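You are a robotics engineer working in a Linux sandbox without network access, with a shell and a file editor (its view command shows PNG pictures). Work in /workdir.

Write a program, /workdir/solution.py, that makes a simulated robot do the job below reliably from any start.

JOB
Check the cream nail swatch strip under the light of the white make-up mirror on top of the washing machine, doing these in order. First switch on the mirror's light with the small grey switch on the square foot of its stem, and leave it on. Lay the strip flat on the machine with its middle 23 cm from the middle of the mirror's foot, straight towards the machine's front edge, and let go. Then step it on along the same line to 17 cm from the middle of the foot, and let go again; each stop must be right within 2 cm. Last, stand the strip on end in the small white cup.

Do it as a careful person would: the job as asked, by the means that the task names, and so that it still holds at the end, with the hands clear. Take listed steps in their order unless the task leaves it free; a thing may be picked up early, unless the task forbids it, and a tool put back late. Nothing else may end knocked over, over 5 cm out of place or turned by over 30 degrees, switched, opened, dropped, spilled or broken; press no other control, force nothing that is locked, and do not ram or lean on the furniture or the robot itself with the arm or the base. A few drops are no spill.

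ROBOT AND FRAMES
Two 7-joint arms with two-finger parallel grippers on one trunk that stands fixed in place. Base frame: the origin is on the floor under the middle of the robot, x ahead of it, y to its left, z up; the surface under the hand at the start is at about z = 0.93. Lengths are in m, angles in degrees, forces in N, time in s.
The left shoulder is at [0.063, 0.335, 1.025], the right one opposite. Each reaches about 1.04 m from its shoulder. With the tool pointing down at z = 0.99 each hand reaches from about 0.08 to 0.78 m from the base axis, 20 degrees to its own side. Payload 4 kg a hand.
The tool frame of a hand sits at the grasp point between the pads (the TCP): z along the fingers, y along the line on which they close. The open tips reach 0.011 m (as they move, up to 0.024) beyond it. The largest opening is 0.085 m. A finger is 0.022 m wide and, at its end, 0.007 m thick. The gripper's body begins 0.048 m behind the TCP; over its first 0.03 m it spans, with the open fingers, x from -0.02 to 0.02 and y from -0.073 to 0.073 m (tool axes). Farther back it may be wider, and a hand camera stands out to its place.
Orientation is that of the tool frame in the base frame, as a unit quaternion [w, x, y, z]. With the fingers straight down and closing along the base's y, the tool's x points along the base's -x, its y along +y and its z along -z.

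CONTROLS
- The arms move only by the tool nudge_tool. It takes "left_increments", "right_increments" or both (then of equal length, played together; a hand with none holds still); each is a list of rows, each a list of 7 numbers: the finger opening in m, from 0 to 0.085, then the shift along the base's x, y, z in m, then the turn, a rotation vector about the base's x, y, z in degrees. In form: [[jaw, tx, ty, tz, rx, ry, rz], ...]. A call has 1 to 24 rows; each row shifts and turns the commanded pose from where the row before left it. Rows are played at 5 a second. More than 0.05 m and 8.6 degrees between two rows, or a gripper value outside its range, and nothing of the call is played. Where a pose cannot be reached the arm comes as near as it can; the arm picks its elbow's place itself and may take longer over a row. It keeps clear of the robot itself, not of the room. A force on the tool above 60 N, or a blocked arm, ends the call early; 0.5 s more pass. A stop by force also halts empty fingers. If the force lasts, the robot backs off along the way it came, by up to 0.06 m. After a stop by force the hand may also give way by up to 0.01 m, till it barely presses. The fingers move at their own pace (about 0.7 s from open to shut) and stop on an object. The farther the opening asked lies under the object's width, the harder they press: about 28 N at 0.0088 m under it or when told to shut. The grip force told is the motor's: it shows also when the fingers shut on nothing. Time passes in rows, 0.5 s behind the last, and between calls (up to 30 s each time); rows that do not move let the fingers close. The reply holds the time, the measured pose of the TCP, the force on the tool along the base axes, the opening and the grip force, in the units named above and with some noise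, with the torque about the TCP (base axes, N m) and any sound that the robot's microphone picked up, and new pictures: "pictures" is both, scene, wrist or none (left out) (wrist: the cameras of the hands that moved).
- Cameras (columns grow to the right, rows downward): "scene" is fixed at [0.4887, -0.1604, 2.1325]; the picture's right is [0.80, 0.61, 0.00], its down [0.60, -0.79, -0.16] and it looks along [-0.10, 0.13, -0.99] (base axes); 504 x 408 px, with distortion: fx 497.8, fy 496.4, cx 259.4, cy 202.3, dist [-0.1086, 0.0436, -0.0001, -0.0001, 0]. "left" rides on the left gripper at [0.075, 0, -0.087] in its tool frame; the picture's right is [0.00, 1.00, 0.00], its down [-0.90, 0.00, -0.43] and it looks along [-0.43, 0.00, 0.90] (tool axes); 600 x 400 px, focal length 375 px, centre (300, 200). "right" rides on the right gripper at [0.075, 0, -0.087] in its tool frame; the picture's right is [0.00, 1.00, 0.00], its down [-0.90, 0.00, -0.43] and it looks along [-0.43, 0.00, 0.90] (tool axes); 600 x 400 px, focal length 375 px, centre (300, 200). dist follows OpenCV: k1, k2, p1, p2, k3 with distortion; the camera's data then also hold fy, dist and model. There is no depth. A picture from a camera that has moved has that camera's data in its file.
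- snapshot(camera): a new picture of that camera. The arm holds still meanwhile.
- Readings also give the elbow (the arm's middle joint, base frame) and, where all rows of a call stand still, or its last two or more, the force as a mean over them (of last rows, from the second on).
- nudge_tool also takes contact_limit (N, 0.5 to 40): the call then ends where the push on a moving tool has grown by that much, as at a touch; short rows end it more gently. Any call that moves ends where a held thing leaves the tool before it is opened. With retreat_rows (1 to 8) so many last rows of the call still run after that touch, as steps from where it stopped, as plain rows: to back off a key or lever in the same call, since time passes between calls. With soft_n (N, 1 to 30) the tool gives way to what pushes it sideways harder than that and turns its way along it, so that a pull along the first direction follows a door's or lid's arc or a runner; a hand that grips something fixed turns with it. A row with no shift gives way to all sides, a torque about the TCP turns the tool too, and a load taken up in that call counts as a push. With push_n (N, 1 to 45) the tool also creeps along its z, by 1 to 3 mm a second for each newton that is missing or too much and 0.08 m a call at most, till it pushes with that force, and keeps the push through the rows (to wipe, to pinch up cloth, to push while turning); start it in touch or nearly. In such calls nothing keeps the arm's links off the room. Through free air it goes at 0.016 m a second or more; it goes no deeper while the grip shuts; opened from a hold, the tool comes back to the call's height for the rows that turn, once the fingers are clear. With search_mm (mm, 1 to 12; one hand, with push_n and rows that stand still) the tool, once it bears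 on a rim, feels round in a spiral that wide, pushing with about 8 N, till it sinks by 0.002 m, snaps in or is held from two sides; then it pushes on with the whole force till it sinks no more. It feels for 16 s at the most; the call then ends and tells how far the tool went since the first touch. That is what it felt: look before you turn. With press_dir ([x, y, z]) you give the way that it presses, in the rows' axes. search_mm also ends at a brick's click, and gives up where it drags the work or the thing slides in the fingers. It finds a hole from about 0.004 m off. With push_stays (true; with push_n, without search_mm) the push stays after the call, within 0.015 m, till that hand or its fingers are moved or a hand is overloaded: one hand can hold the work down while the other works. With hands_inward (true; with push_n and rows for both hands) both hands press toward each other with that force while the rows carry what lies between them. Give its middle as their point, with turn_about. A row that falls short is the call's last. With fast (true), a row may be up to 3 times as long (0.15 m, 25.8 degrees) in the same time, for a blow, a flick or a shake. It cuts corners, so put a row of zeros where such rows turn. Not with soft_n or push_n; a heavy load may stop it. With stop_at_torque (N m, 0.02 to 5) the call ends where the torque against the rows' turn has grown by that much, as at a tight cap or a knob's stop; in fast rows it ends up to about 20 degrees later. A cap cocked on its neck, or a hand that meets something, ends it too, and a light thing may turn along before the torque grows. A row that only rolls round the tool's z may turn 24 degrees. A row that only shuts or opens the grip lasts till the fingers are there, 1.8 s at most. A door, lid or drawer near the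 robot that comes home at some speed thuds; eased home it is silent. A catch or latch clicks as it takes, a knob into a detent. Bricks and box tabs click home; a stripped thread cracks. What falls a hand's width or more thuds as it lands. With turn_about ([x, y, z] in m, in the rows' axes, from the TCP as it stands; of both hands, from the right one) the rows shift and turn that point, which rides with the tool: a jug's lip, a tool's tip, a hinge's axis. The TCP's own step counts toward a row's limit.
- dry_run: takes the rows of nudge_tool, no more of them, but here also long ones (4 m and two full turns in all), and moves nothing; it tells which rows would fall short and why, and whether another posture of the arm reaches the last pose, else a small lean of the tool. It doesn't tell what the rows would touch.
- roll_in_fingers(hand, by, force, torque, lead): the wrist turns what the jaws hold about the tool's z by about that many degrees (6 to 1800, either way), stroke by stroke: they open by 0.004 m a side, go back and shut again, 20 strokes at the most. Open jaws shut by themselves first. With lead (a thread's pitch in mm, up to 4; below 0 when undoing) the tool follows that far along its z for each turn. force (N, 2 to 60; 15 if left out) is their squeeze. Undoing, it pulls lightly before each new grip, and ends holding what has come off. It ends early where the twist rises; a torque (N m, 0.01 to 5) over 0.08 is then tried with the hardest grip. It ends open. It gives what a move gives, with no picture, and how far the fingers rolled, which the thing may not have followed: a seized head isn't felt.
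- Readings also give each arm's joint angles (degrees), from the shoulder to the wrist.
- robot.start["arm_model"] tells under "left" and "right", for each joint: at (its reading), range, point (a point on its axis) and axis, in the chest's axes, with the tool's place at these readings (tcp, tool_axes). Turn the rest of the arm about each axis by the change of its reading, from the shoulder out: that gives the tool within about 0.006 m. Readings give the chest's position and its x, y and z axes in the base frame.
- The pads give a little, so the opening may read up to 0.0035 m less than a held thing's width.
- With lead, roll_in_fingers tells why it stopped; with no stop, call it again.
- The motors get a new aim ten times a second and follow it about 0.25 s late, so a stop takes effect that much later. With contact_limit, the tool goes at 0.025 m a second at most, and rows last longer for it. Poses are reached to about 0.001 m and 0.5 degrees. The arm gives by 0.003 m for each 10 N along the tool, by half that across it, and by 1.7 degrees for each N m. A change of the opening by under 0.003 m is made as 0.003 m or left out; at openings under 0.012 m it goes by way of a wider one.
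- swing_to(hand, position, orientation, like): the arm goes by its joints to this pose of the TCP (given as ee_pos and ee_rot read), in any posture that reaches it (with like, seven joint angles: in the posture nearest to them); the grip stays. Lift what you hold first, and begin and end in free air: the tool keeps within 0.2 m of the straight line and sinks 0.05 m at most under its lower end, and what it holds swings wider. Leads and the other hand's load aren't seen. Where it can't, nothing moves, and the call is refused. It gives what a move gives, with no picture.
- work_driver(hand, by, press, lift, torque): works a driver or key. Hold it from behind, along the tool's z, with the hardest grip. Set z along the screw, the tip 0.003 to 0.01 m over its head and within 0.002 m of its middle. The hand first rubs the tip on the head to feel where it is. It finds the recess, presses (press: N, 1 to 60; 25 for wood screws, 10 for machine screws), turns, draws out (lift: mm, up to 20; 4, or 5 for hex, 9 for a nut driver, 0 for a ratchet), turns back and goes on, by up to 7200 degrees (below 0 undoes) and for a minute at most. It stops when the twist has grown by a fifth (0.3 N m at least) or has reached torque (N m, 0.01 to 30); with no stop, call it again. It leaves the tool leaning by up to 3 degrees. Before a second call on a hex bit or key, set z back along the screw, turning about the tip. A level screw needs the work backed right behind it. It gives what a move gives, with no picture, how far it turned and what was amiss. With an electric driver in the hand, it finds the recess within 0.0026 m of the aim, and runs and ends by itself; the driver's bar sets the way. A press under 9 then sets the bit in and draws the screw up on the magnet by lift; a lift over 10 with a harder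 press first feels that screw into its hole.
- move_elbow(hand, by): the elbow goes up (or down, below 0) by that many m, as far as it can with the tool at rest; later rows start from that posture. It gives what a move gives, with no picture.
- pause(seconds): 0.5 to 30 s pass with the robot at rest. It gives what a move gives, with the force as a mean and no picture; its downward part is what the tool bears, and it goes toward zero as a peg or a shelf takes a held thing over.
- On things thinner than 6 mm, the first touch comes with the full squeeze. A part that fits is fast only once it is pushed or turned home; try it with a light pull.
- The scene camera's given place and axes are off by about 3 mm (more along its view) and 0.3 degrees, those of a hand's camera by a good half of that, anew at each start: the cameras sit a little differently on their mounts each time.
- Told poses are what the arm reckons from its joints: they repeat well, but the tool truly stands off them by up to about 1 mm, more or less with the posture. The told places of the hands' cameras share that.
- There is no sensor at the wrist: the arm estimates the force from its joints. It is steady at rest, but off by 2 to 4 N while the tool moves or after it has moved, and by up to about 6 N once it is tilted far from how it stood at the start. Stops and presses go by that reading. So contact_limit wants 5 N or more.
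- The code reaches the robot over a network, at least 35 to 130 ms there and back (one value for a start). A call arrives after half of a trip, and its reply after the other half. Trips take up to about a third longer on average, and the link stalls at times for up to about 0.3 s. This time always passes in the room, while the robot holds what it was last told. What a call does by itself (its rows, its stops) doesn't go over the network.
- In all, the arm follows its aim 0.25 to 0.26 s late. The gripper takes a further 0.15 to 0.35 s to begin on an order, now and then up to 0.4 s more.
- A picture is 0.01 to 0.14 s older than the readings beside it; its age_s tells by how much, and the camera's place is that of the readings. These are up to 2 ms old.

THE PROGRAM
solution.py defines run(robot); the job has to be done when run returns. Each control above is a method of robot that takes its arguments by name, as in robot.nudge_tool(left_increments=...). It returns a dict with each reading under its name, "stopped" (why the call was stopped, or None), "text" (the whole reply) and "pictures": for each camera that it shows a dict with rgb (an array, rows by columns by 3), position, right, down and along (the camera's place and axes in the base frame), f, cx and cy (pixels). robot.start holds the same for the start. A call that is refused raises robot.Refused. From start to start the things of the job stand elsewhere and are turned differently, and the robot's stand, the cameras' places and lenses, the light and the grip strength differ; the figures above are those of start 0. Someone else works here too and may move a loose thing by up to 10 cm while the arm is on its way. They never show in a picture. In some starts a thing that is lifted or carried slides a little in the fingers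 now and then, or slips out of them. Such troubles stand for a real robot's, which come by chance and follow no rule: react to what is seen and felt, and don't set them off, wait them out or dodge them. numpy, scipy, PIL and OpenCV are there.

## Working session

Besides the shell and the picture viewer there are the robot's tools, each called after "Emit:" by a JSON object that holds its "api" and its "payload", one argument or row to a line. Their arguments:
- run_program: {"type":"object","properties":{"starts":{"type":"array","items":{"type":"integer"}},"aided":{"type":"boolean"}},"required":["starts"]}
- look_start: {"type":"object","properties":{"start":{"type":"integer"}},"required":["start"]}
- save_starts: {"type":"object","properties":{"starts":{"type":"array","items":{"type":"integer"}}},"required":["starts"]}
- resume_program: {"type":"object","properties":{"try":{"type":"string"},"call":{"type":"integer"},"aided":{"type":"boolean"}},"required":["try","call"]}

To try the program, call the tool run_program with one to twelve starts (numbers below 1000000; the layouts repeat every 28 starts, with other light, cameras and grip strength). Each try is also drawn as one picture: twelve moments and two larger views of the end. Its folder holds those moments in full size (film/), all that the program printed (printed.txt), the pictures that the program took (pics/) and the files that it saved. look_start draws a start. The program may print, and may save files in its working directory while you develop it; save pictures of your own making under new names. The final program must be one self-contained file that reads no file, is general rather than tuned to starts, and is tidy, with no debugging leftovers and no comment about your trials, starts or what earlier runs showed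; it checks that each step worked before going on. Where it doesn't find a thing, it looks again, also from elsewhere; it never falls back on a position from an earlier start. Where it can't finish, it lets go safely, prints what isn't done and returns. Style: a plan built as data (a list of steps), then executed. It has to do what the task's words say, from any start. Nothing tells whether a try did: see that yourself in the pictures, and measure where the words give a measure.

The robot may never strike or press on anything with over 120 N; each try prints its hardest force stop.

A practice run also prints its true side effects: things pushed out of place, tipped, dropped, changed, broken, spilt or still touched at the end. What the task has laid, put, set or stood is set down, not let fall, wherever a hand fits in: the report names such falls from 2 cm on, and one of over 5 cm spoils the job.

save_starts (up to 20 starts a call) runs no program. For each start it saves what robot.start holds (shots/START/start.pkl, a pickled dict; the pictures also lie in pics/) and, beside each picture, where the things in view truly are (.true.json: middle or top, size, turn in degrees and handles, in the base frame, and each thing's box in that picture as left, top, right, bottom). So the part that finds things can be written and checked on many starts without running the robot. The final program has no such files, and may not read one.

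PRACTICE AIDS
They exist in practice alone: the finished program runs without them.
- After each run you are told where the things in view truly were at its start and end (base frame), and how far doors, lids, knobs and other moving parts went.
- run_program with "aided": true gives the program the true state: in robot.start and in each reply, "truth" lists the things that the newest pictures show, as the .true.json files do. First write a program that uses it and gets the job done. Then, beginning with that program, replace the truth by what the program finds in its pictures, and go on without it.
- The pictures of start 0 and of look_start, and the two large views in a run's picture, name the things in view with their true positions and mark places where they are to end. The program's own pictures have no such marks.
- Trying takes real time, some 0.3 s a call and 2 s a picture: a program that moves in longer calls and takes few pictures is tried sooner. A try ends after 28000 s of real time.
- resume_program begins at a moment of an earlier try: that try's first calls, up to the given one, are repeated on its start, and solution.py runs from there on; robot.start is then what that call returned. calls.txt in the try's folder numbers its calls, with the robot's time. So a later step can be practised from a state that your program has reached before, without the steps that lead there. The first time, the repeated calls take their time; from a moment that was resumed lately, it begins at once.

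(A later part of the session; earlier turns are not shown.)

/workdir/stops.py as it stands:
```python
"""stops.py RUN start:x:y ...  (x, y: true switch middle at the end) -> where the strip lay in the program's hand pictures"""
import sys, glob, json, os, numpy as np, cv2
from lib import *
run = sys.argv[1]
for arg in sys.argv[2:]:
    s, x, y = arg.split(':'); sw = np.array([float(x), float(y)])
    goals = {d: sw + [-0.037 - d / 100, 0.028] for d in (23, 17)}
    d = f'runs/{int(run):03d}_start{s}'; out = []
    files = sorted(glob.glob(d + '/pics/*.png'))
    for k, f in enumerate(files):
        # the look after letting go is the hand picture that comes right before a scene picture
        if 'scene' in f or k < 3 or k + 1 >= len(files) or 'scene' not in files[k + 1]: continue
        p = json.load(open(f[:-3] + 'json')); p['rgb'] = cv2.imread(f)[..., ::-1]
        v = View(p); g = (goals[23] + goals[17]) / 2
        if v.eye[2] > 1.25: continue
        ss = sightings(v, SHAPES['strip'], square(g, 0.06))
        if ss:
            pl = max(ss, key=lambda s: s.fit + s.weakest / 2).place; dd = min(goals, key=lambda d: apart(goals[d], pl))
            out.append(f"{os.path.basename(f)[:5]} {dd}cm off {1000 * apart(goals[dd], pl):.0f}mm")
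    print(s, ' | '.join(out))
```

Emit:
{"api": "run_program", "payload": {
  "starts": [8400,8402,8405,8406,8407,8408,8410,8411]
}}

```text
start 8400: the program ran to its end; ended at 152 s after 73 calls; force stops 0; side effects: none; picture: runs/025_start8400/film.png
truly, at the start (base frame, m): mirror light switch middle [0.7, -0.114, 0.958], turned to -0.0 degrees (shut 0.0, open 24.0); nail swatch middle [0.368, -0.072, 0.937], turned 90.0 degrees; washer top top [0.625, -0.025, 0.93], turned -90.0 degrees; rinsing cup middle [0.507, 0.134, 0.968], turned 37.0 degrees; washer soap drawer middle [0.377, 0.191, 0.85], slid to 0.0 (shut 0.0, open 0.2); make-up mirror head middle [0.663, -0.055, 1.13], turned to 0.0 degrees (shut 0.0, open 60.0); washer power button middle [0.294, -0.205, 0.84], slid to -0.0 (shut 0.0, open 0.002); gel polish pot middle [0.57, -0.283, 0.939], turned 0.0 degrees; washer program dial middle [0.286, -0.02, 0.856], turned to -0.0 degrees (shut 0.0, open 315.0); washer start button middle [0.294, -0.31, 0.84], slid to -0.0 (shut 0.0, open 0.002); make-up mirror lid middle [0.633, -0.117, 0.956], turned to -0.0 degrees (shut 0.0, open 92.0); make-up mirror middle [0.663, -0.081, 1.03], turned 0.0 degrees
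truly, at the end (base frame, m): mirror light switch middle [0.699, -0.114, 0.958], turned to 24.0 degrees (shut 0.0, open 24.0); nail swatch middle [0.507, 0.133, 0.989], turned -51.0 degrees; rinsing cup middle [0.507, 0.134, 0.968], turned 37.0 degrees; lint screen middle [0.45, -0.54, 0.954], turned 0.0 degrees; dryer water tank middle [0.368, -0.482, 0.848], slid to 0.0 (shut 0.0, open 0.2); gel polish pot middle [0.57, -0.283, 0.939], turned 0.0 degrees; washer soap drawer middle [0.377, 0.191, 0.85], slid to 0.0 (shut 0.0, open 0.2); dryer program dial middle [0.286, -0.695, 0.856], turned to -0.0 degrees (shut 0.0, open 315.0)
truly, parts that move: mirror light switch turns from 0 (shut) to 24 (open) degrees: -0 at the start, -0 to 24 on the way, 24 at the end; washer soap drawer slides from 0 (shut) to 200 (open) mm: 0 at the start, 0 to 0 on the way, 0 at the end; make-up mirror head turns from 0 (shut) to 60 (open) degrees: 0 at the start, 0 to 0 on the way, 0 at the end; washer power button slides from 0 (shut) to 2 (open) mm: -0 at the start, -0 to -0 on the way, -0 at the end; washer program dial turns from 0 (shut) to 315 (open) degrees: -0 at the start, -0 to -0 on the way, -0 at the end; washer start button slides from 0 (shut) to 2 (open) mm: -0 at the start, -0 to -0 on the way, -0 at the end; make-up mirror lid turns from 0 (shut) to 92 (open) degrees: -0 at the start, -0 to -0 on the way, -0 at the end; dryer water tank slides from 0 (shut) to 200 (open) mm: 0 at the start, 0 to 0 on the way, 0 at the end
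Done: switch on the mirror's light
Done: lay the strip 23 cm from the mirror's foot
Done: step the strip on to 17 cm from the mirror's foot
Done: stand the strip on end in the cup

start 8402: the program ran to its end; ended at 182 s after 78 calls; force stops 0; side effects: none; picture: runs/025_start8402/film.png
truly, at the start (base frame, m): mirror light switch middle [0.716, 0.011, 0.958], turned to -0.0 degrees (shut 0.0, open 24.0); nail swatch middle [0.587, -0.238, 0.937], turned 90.0 degrees; washer top top [0.625, -0.075, 0.93], turned -90.0 degrees; rinsing cup middle [0.341, 0.082, 0.968], turned -164.0 degrees; make-up mirror head middle [0.679, 0.07, 1.13], turned to 0.0 degrees (shut 0.0, open 60.0); washer soap drawer middle [0.377, 0.141, 0.85], slid to 0.0 (shut 0.0, open 0.2); washer program dial middle [0.286, -0.07, 0.856], turned to -0.0 degrees (shut 0.0, open 315.0); washer power button middle [0.294, -0.255, 0.84], slid to -0.0 (shut 0.0, open 0.002); gel polish pot middle [0.532, -0.36, 0.939], turned 0.0 degrees; washer start button middle [0.294, -0.36, 0.84], slid to -0.0 (shut 0.0, open 0.002); make-up mirror lid middle [0.649, 0.008, 0.956], turned to -0.0 degrees (shut 0.0, open 92.0); make-up mirror middle [0.679, 0.044, 1.03], turned 0.0 degrees
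truly, at the end (base frame, m): mirror light switch middle [0.716, 0.013, 0.958], turned to 24.0 degrees (shut 0.0, open 24.0); nail swatch middle [0.338, 0.082, 0.989], turned 30.0 degrees; washer top top [0.625, -0.075, 0.93], turned -90.0 degrees; rinsing cup middle [0.341, 0.083, 0.968], turned -164.0 degrees; gel polish pot middle [0.532, -0.36, 0.939], turned 0.0 degrees; lint screen middle [0.45, -0.59, 0.954], turned 0.0 degrees; dryer water tank middle [0.368, -0.532, 0.848], slid to 0.0 (shut 0.0, open 0.2); washer soap drawer middle [0.377, 0.141, 0.85], slid to 0.0 (shut 0.0, open 0.2); dryer program dial middle [0.286, -0.745, 0.856], turned to -0.0 degrees (shut 0.0, open 315.0)
truly, parts that move: mirror light switch turns from 0 (shut) to 24 (open) degrees: -0 at the start, -0 to 24 on the way, 24 at the end; make-up mirror head turns from 0 (shut) to 60 (open) degrees: 0 at the start, 0 to 0 on the way, 0 at the end; washer soap drawer slides from 0 (shut) to 200 (open) mm: 0 at the start, 0 to 0 on the way, 0 at the end; washer program dial turns from 0 (shut) to 315 (open) degrees: -0 at the start, -0 to -0 on the way, -0 at the end; washer power button slides from 0 (shut) to 2 (open) mm: -0 at the start, -0 to -0 on the way, -0 at the end; washer start button slides from 0 (shut) to 2 (open) mm: -0 at the start, -0 to -0 on the way, -0 at the end; make-up mirror lid turns from 0 (shut) to 92 (open) degrees: -0 at the start, -0 to -0 on the way, -0 at the end; dryer water tank slides from 0 (shut) to 200 (open) mm: 0 at the start, 0 to 0 on the way, 0 at the end
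Done: switch on the mirror's light
Done: lay the strip 23 cm from the mirror's foot
Done: step the strip on to 17 cm from the mirror's foot
Done: stand the strip on end in the cup

start 8405: the program ran to its end; ended at 211 s after 87 calls; force stops 0; side effects: none; picture: runs/025_start8405/film.png
truly, at the start (base frame, m): mirror light switch middle [0.708, 0.168, 0.958], turned to -0.0 degrees (shut 0.0, open 24.0); nail swatch middle [0.356, -0.311, 0.937], turned 90.0 degrees; washer top top [0.625, -0.025, 0.93], turned -90.0 degrees; rinsing cup middle [0.406, -0.065, 0.968], turned 93.0 degrees; make-up mirror head middle [0.671, 0.227, 1.13], turned to 0.0 degrees (shut 0.0, open 60.0); washer soap drawer middle [0.377, 0.191, 0.85], slid to 0.0 (shut 0.0, open 0.2); gel polish pot middle [0.531, -0.31, 0.939], turned 0.0 degrees; washer power button middle [0.294, -0.205, 0.84], slid to -0.0 (shut 0.0, open 0.002); washer program dial middle [0.286, -0.02, 0.856], turned to -0.0 degrees (shut 0.0, open 315.0); make-up mirror lid middle [0.641, 0.165, 0.956], turned to -0.0 degrees (shut 0.0, open 92.0); washer start button middle [0.294, -0.31, 0.84], slid to -0.0 (shut 0.0, open 0.002); make-up mirror middle [0.671, 0.201, 1.03], turned 0.0 degrees
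truly, at the end (base frame, m): mirror light switch middle [0.708, 0.17, 0.958], turned to 24.0 degrees (shut 0.0, open 24.0); nail swatch middle [0.409, -0.065, 0.989], turned -170.0 degrees; washer top top [0.625, -0.025, 0.93], turned -90.0 degrees; rinsing cup middle [0.406, -0.065, 0.968], turned 93.0 degrees; lint screen middle [0.45, -0.54, 0.954], turned 0.0 degrees; gel polish pot middle [0.531, -0.31, 0.939], turned 0.0 degrees; dryer water tank middle [0.368, -0.482, 0.848], slid to 0.0 (shut 0.0, open 0.2); washer soap drawer middle [0.377, 0.191, 0.85], slid to 0.0 (shut 0.0, open 0.2); make-up mirror head middle [0.671, 0.227, 1.13], turned to 0.0 degrees (shut 0.0, open 60.0); dryer program dial middle [0.286, -0.695, 0.856], turned to -0.0 degrees (shut 0.0, open 315.0); make-up mirror lid middle [0.641, 0.165, 0.956], turned to -0.0 degrees (shut 0.0, open 92.0); make-up mirror middle [0.671, 0.201, 1.03], turned 0.0 degrees
truly, parts that move: mirror light switch turns from 0 (shut) to 24 (open) degrees: -0 at the start, -0 to 24 on the way, 24 at the end; make-up mirror head turns from 0 (shut) to 60 (open) degrees: 0 at the start, 0 to 0 on the way, 0 at the end; washer soap drawer slides from 0 (shut) to 200 (open) mm: 0 at the start, 0 to 0 on the way, 0 at the end; washer power button slides from 0 (shut) to 2 (open) mm: -0 at the start, -0 to -0 on the way, -0 at the end; washer program dial turns from 0 (shut) to 315 (open) degrees: -0 at the start, -0 to -0 on the way, -0 at the end; make-up mirror lid turns from 0 (shut) to 92 (open) degrees: -0 at the start, -0 to -0 on the way, -0 at the end; washer start button slides from 0 (shut) to 2 (open) mm: -0 at the start, -0 to -0 on the way, -0 at the end; dryer water tank slides from 0 (shut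) to 200 (open) mm: 0 at the start, 0 to 0 on the way, 0 at the end
Done: switch on the mirror's light
Done: lay the strip 23 cm from the mirror's foot
Done: step the strip on to 17 cm from the mirror's foot
Done: stand the strip on end in the cup

start 8406: the program ran to its end; ended at 153 s after 71 calls; force stops 0; side effects: none; picture: runs/025_start8406/film.png
truly, at the start (base frame, m): mirror light switch middle [0.682, -0.107, 0.958], turned to -0.0 degrees (shut 0.0, open 24.0); nail swatch middle [0.408, -0.264, 0.937], turned 90.0 degrees; washer top top [0.675, -0.025, 0.93], turned -90.0 degrees; rinsing cup middle [0.448, 0.135, 0.968], turned 113.0 degrees; make-up mirror head middle [0.645, -0.048, 1.13], turned to 0.0 degrees (shut 0.0, open 60.0); washer program dial middle [0.336, -0.02, 0.856], turned to -0.0 degrees (shut 0.0, open 315.0); washer start button middle [0.344, -0.31, 0.84], slid to -0.0 (shut 0.0, open 0.002); washer power button middle [0.344, -0.205, 0.84], slid to -0.0 (shut 0.0, open 0.002); washer soap drawer middle [0.427, 0.191, 0.85], slid to 0.0 (shut 0.0, open 0.2); make-up mirror lid middle [0.615, -0.11, 0.956], turned to -0.0 degrees (shut 0.0, open 92.0); lint screen middle [0.5, -0.54, 0.954], turned 0.0 degrees; make-up mirror middle [0.645, -0.074, 1.03], turned 0.0 degrees; gel polish pot middle [0.687, -0.31, 0.939], turned 0.0 degrees; dryer water tank middle [0.418, -0.482, 0.848], slid to 0.0 (shut 0.0, open 0.2)
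truly, at the end (base frame, m): mirror light switch middle [0.682, -0.105, 0.958], turned to 24.0 degrees (shut 0.0, open 24.0); nail swatch middle [0.446, 0.133, 0.989], turned -91.0 degrees; washer top top [0.675, -0.025, 0.93], turned -90.0 degrees; rinsing cup middle [0.448, 0.135, 0.968], turned 113.0 degrees; lint screen middle [0.5, -0.54, 0.954], turned 0.0 degrees; dryer water tank middle [0.418, -0.482, 0.848], slid to 0.0 (shut 0.0, open 0.2); washer soap drawer middle [0.427, 0.191, 0.85], slid to 0.0 (shut 0.0, open 0.2); dryer program dial middle [0.336, -0.695, 0.856], turned to -0.0 degrees (shut 0.0, open 315.0); water heater dial middle [0.485, 0.748, 0.96], turned to 90.0 degrees (shut 0.0, open 180.0); gel polish pot middle [0.687, -0.31, 0.939], turned 0.0 degrees
truly, parts that move: mirror light switch turns from 0 (shut) to 24 (open) degrees: -0 at the start, -0 to 24 on the way, 24 at the end; make-up mirror head turns from 0 (shut) to 60 (open) degrees: 0 at the start, 0 to 0 on the way, 0 at the end; washer program dial turns from 0 (shut) to 315 (open) degrees: -0 at the start, -0 to -0 on the way, -0 at the end; washer start button slides from 0 (shut) to 2 (open) mm: -0 at the start, -0 to -0 on the way, -0 at the end; washer power button slides from 0 (shut) to 2 (open) mm: -0 at the start, -0 to -0 on the way, -0 at the end; washer soap drawer slides from 0 (shut) to 200 (open) mm: 0 at the start, 0 to 0 on the way, 0 at the end; make-up mirror lid turns from 0 (shut) to 92 (open) degrees: -0 at the start, -0 to -0 on the way, -0 at the end; dryer water tank slides from 0 (shut) to 200 (open) mm: 0 at the start, 0 to 0 on the way, 0 at the end
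Done: switch on the mirror's light
Done: lay the strip 23 cm from the mirror's foot
Done: step the strip on to 17 cm from the mirror's foot
Done: stand the strip on end in the cup

start 8407: the program ran to its end; ended at 163 s after 74 calls; force stops 0; side effects: none; picture: runs/025_start8407/film.png
truly, at the start (base frame, m): mirror light switch middle [0.909, 0.003, 0.958], turned to -0.0 degrees (shut 0.0, open 24.0); nail swatch middle [0.479, -0.243, 0.937], turned 90.0 degrees; washer top top [0.675, 0.025, 0.93], turned -90.0 degrees; rinsing cup middle [0.489, 0.308, 0.968], turned -94.0 degrees; washer soap drawer middle [0.427, 0.241, 0.85], slid to 0.0 (shut 0.0, open 0.2); washer program dial middle [0.336, 0.03, 0.856], turned to -0.0 degrees (shut 0.0, open 315.0); washer power button middle [0.344, -0.155, 0.84], slid to -0.0 (shut 0.0, open 0.002); washer start button middle [0.344, -0.26, 0.84], slid to -0.0 (shut 0.0, open 0.002)
truly, at the end (base frame, m): mirror light switch middle [0.909, 0.005, 0.958], turned to 24.0 degrees (shut 0.0, open 24.0); nail swatch middle [0.491, 0.309, 0.989], turned -30.0 degrees; washer top top [0.675, 0.025, 0.93], turned -90.0 degrees; rinsing cup middle [0.489, 0.308, 0.968], turned -94.0 degrees; lint screen middle [0.5, -0.49, 0.954], turned 0.0 degrees; dryer water tank middle [0.418, -0.432, 0.848], slid to 0.0 (shut 0.0, open 0.2); lint ball middle [0.47, -0.65, 0.935], turned 150.0 degrees; washer soap drawer middle [0.427, 0.241, 0.85], slid to 0.0 (shut 0.0, open 0.2); dryer program dial middle [0.336, -0.645, 0.856], turned to -0.0 degrees (shut 0.0, open 315.0); gel polish pot middle [0.671, -0.26, 0.939], turned 0.0 degrees
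truly, parts that move: mirror light switch turns from 0 (shut) to 24 (open) degrees: -0 at the start, -0 to 24 on the way, 24 at the end; washer soap drawer slides from 0 (shut) to 200 (open) mm: 0 at the start, 0 to 0 on the way, 0 at the end; washer program dial turns from 0 (shut) to 315 (open) degrees: -0 at the start, -0 to -0 on the way, -0 at the end; washer power button slides from 0 (shut) to 2 (open) mm: -0 at the start, -0 to -0 on the way, -0 at the end; washer start button slides from 0 (shut) to 2 (open) mm: -0 at the start, -0 to -0 on the way, -0 at the end; dryer water tank slides from 0 (shut) to 200 (open) mm: 0 at the start, 0 to 0 on the way, 0 at the end; make-up mirror lid turns from 0 (shut) to 92 (open) degrees: -0 at the start, -0 to -0 on the way, -0 at the end; make-up mirror head turns from 0 (shut) to 60 (open) degrees: 0 at the start, 0 to 0 on the way, 0 at the end
Done: switch on the mirror's light
Done: lay the strip 23 cm from the mirror's foot
Done: step the strip on to 17 cm from the mirror's foot
Done: stand the strip on end in the cup

start 8408: the program ran to its end; ended at 159 s after 75 calls; force stops 0; side effects: none; picture: runs/025_start8408/film.png
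truly, at the start (base frame, m): mirror light switch middle [0.919, -0.045, 0.958], turned to -0.0 degrees (shut 0.0, open 24.0); nail swatch middle [0.439, 0.079, 0.937], turned 90.0 degrees; washer top top [0.675, 0.025, 0.93], turned -90.0 degrees; rinsing cup middle [0.584, 0.1, 0.968], turned 178.0 degrees; washer power button middle [0.344, -0.155, 0.84], slid to -0.0 (shut 0.0, open 0.002); washer program dial middle [0.336, 0.03, 0.856], turned to -0.0 degrees (shut 0.0, open 315.0); washer soap drawer middle [0.427, 0.241, 0.85], slid to 0.0 (shut 0.0, open 0.2); washer start button middle [0.344, -0.26, 0.84], slid to -0.0 (shut 0.0, open 0.002); gel polish pot middle [0.663, -0.26, 0.939], turned 0.0 degrees
truly, at the end (base frame, m): mirror light switch middle [0.919, -0.044, 0.958], turned to 23.9 degrees (shut 0.0, open 24.0); nail swatch middle [0.584, 0.098, 0.989], turned -50.0 degrees; washer top top [0.675, 0.025, 0.93], turned -90.0 degrees; rinsing cup middle [0.584, 0.1, 0.968], turned 178.0 degrees; lint screen middle [0.5, -0.49, 0.954], turned 0.0 degrees; dryer water tank middle [0.418, -0.432, 0.848], slid to 0.0 (shut 0.0, open 0.2); lint ball middle [0.47, -0.65, 0.935], turned 150.0 degrees; lint ball middle [0.44, -0.69, 0.935], turned 0.0 degrees; washer soap drawer middle [0.427, 0.241, 0.85], slid to 0.0 (shut 0.0, open 0.2); dryer program dial middle [0.336, -0.645, 0.856], turned to -0.0 degrees (shut 0.0, open 315.0); lint ball middle [0.57, -0.68, 0.935], turned 100.0 degrees; lint ball middle [0.5, -0.73, 0.935], turned 50.0 degrees; gel polish pot middle [0.663, -0.26, 0.939], turned 0.0 degrees
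truly, parts that move: mirror light switch turns from 0 (shut) to 24 (open) degrees: -0 at the start, -0 to 24 on the way, 23.9 at the end; washer power button slides from 0 (shut) to 2 (open) mm: -0 at the start, -0 to -0 on the way, -0 at the end; washer program dial turns from 0 (shut) to 315 (open) degrees: -0 at the start, -0 to -0 on the way, -0 at the end; washer soap drawer slides from 0 (shut) to 200 (open) mm: 0 at the start, 0 to 0 on the way, 0 at the end; washer start button slides from 0 (shut) to 2 (open) mm: -0 at the start, -0 to -0 on the way, -0 at the end; dryer water tank slides from 0 (shut) to 200 (open) mm: 0 at the start, 0 to 0 on the way, 0 at the end; dryer program dial turns from 0 (shut) to 315 (open) degrees: -0 at the start, -0 to -0 on the way, -0 at the end; make-up mirror lid turns from 0 (shut) to 92 (open) degrees: -0 at the start, -0 to -0 on the way, -0 at the end
Done: switch on the mirror's light
Done: lay the strip 23 cm from the mirror's foot
Done: step the strip on to 17 cm from the mirror's foot
Done: stand the strip on end in the cup

start 8410: the program ran to its end; ended at 162 s after 73 calls; force stops 0; side effects: none; picture: runs/025_start8410/film.png
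truly, at the start (base frame, m): mirror light switch middle [0.891, -0.113, 0.958], turned to -0.0 degrees (shut 0.0, open 24.0); nail swatch middle [0.526, -0.194, 0.937], turned 90.0 degrees; washer top top [0.725, -0.025, 0.93], turned -90.0 degrees; rinsing cup middle [0.779, 0.148, 0.968], turned 166.0 degrees; washer power button middle [0.394, -0.205, 0.84], slid to -0.0 (shut 0.0, open 0.002); washer start button middle [0.394, -0.31, 0.84], slid to -0.0 (shut 0.0, open 0.002); washer program dial middle [0.386, -0.02, 0.856], turned to -0.0 degrees (shut 0.0, open 315.0); washer soap drawer middle [0.477, 0.191, 0.85], slid to 0.0 (shut 0.0, open 0.2)
truly, at the end (base frame, m): mirror light switch middle [0.891, -0.112, 0.958], turned to 24.0 degrees (shut 0.0, open 24.0); nail swatch middle [0.781, 0.146, 0.989], turned -131.0 degrees; washer top top [0.725, -0.025, 0.93], turned -90.0 degrees; rinsing cup middle [0.779, 0.148, 0.968], turned 166.0 degrees; lint screen middle [0.55, -0.54, 0.954], turned 0.0 degrees; washer start button middle [0.394, -0.31, 0.84], slid to -0.0 (shut 0.0, open 0.002); dryer water tank middle [0.468, -0.482, 0.848], slid to 0.0 (shut 0.0, open 0.2); washer power button middle [0.394, -0.205, 0.84], slid to -0.0 (shut 0.0, open 0.002); lint ball middle [0.52, -0.7, 0.935], turned 150.0 degrees; washer soap drawer middle [0.477, 0.191, 0.85], slid to 0.0 (shut 0.0, open 0.2); dryer program dial middle [0.386, -0.695, 0.856], turned to -0.0 degrees (shut 0.0, open 315.0); lint ball middle [0.49, -0.74, 0.935], turned 0.0 degrees
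truly, parts that move: mirror light switch turns from 0 (shut) to 24 (open) degrees: -0 at the start, -0 to 24 on the way, 24 at the end; washer power button slides from 0 (shut) to 2 (open) mm: -0 at the start, -0 to -0 on the way, -0 at the end; washer start button slides from 0 (shut) to 2 (open) mm: -0 at the start, -0 to -0 on the way, -0 at the end; washer program dial turns from 0 (shut) to 315 (open) degrees: -0 at the start, -0 to -0 on the way, -0 at the end; washer soap drawer slides from 0 (shut) to 200 (open) mm: 0 at the start, 0 to 0 on the way, 0 at the end; dryer water tank slides from 0 (shut) to 200 (open) mm: 0 at the start, 0 to 0 on the way, 0 at the end; dryer program dial turns from 0 (shut) to 315 (open) degrees: -0 at the start, -0 to -0 on the way, -0 at the end; make-up mirror head turns from 0 (shut) to 60 (open) degrees: 0 at the start, 0 to 0 on the way, 0 at the end
Done: switch on the mirror's light
Done: lay the strip 23 cm from the mirror's foot
Done: step the strip on to 17 cm from the mirror's foot
Done: stand the strip on end in the cup

start 8411: the program ran to its end; ended at 170 s after 74 calls; force stops 0; side effects: none; picture: runs/025_start8411/film.png
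truly, at the start (base frame, m): mirror light switch middle [0.775, 0.012, 0.958], turned to -0.0 degrees (shut 0.0, open 24.0); nail swatch middle [0.418, -0.206, 0.937], turned 90.0 degrees; washer top top [0.675, -0.025, 0.93], turned -90.0 degrees; rinsing cup middle [0.652, 0.167, 0.968], turned -67.0 degrees; washer program dial middle [0.336, -0.02, 0.856], turned to -0.0 degrees (shut 0.0, open 315.0); washer soap drawer middle [0.427, 0.191, 0.85], slid to 0.0 (shut 0.0, open 0.2); washer power button middle [0.344, -0.205, 0.84], slid to -0.0 (shut 0.0, open 0.002); make-up mirror head middle [0.738, 0.071, 1.13], turned to 0.0 degrees (shut 0.0, open 60.0); washer start button middle [0.344, -0.31, 0.84], slid to -0.0 (shut 0.0, open 0.002); make-up mirror lid middle [0.708, 0.009, 0.956], turned to -0.0 degrees (shut 0.0, open 92.0)
truly, at the end (base frame, m): mirror light switch middle [0.775, 0.014, 0.958], turned to 24.0 degrees (shut 0.0, open 24.0); nail swatch middle [0.652, 0.166, 0.989], turned -131.0 degrees; washer top top [0.675, -0.025, 0.93], turned -90.0 degrees; rinsing cup middle [0.653, 0.167, 0.968], turned -67.0 degrees; lint screen middle [0.5, -0.54, 0.954], turned 0.0 degrees; dryer water tank middle [0.418, -0.482, 0.848], slid to 0.0 (shut 0.0, open 0.2); washer soap drawer middle [0.427, 0.191, 0.85], slid to 0.0 (shut 0.0, open 0.2); dryer program dial middle [0.336, -0.695, 0.856], turned to -0.0 degrees (shut 0.0, open 315.0); gel polish pot middle [0.699, -0.31, 0.939], turned 0.0 degrees
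truly, parts that move: mirror light switch turns from 0 (shut) to 24 (open) degrees: -0 at the start, -0 to 24 on the way, 24 at the end; washer program dial turns from 0 (shut) to 315 (open) degrees: -0 at the start, -0 to -0 on the way, -0 at the end; washer soap drawer slides from 0 (shut) to 200 (open) mm: 0 at the start, 0 to 0 on the way, 0 at the end; washer power button slides from 0 (shut) to 2 (open) mm: -0 at the start, -0 to -0 on the way, -0 at the end; make-up mirror head turns from 0 (shut) to 60 (open) degrees: 0 at the start, 0 to 0 on the way, 0 at the end; washer start button slides from 0 (shut) to 2 (open) mm: -0 at the start, -0 to -0 on the way, -0 at the end; make-up mirror lid turns from 0 (shut) to 92 (open) degrees: -0 at the start, -0 to -0 on the way, -0 at the end; dryer water tank slides from 0 (shut) to 200 (open) mm: 0 at the start, 0 to 0 on the way, 0 at the end
Done: switch on the mirror's light
Done: lay the strip 23 cm from the mirror's foot
Done: step the strip on to 17 cm from the mirror's foot
Done: stand the strip on end in the cup
```

```bash
cd /workdir && export OMP_NUM_THREADS=1; python stops.py 25 8400:.699:-.114 8402:.716:.013 8405:.708:.17 8406:.682:-.105 8407:.909:.005 8408:.919:-.044 8410:.891:-.112 8411:.775:.014
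```

```text
8400 041_l 23cm off 2mm | 062_l 17cm off 2mm | 071_l 17cm off 3mm
8402 040_r 23cm off 1mm | 067_l 17cm off 2mm | 079_r 17cm off 2mm
8405 041_r 23cm off 2mm | 077_l 17cm off 3mm | 088_r 17cm off 3mm
8406 039_r 23cm off 3mm | 060_r 17cm off 2mm | 071_l 17cm off 2mm
8407 040_r 23cm off 2mm | 064_l 17cm off 2mm | 072_l 17cm off 2mm
8408 042_l 23cm off 4mm | 063_l 17cm off 4mm | 073_l 17cm off 4mm
8410 043_l 23cm off 3mm | 064_l 17cm off 3mm | 072_l 17cm off 3mm
8411 040_r 23cm off 1mm | 061_r 17cm off 1mm | 073_l 17cm off 2mm
```

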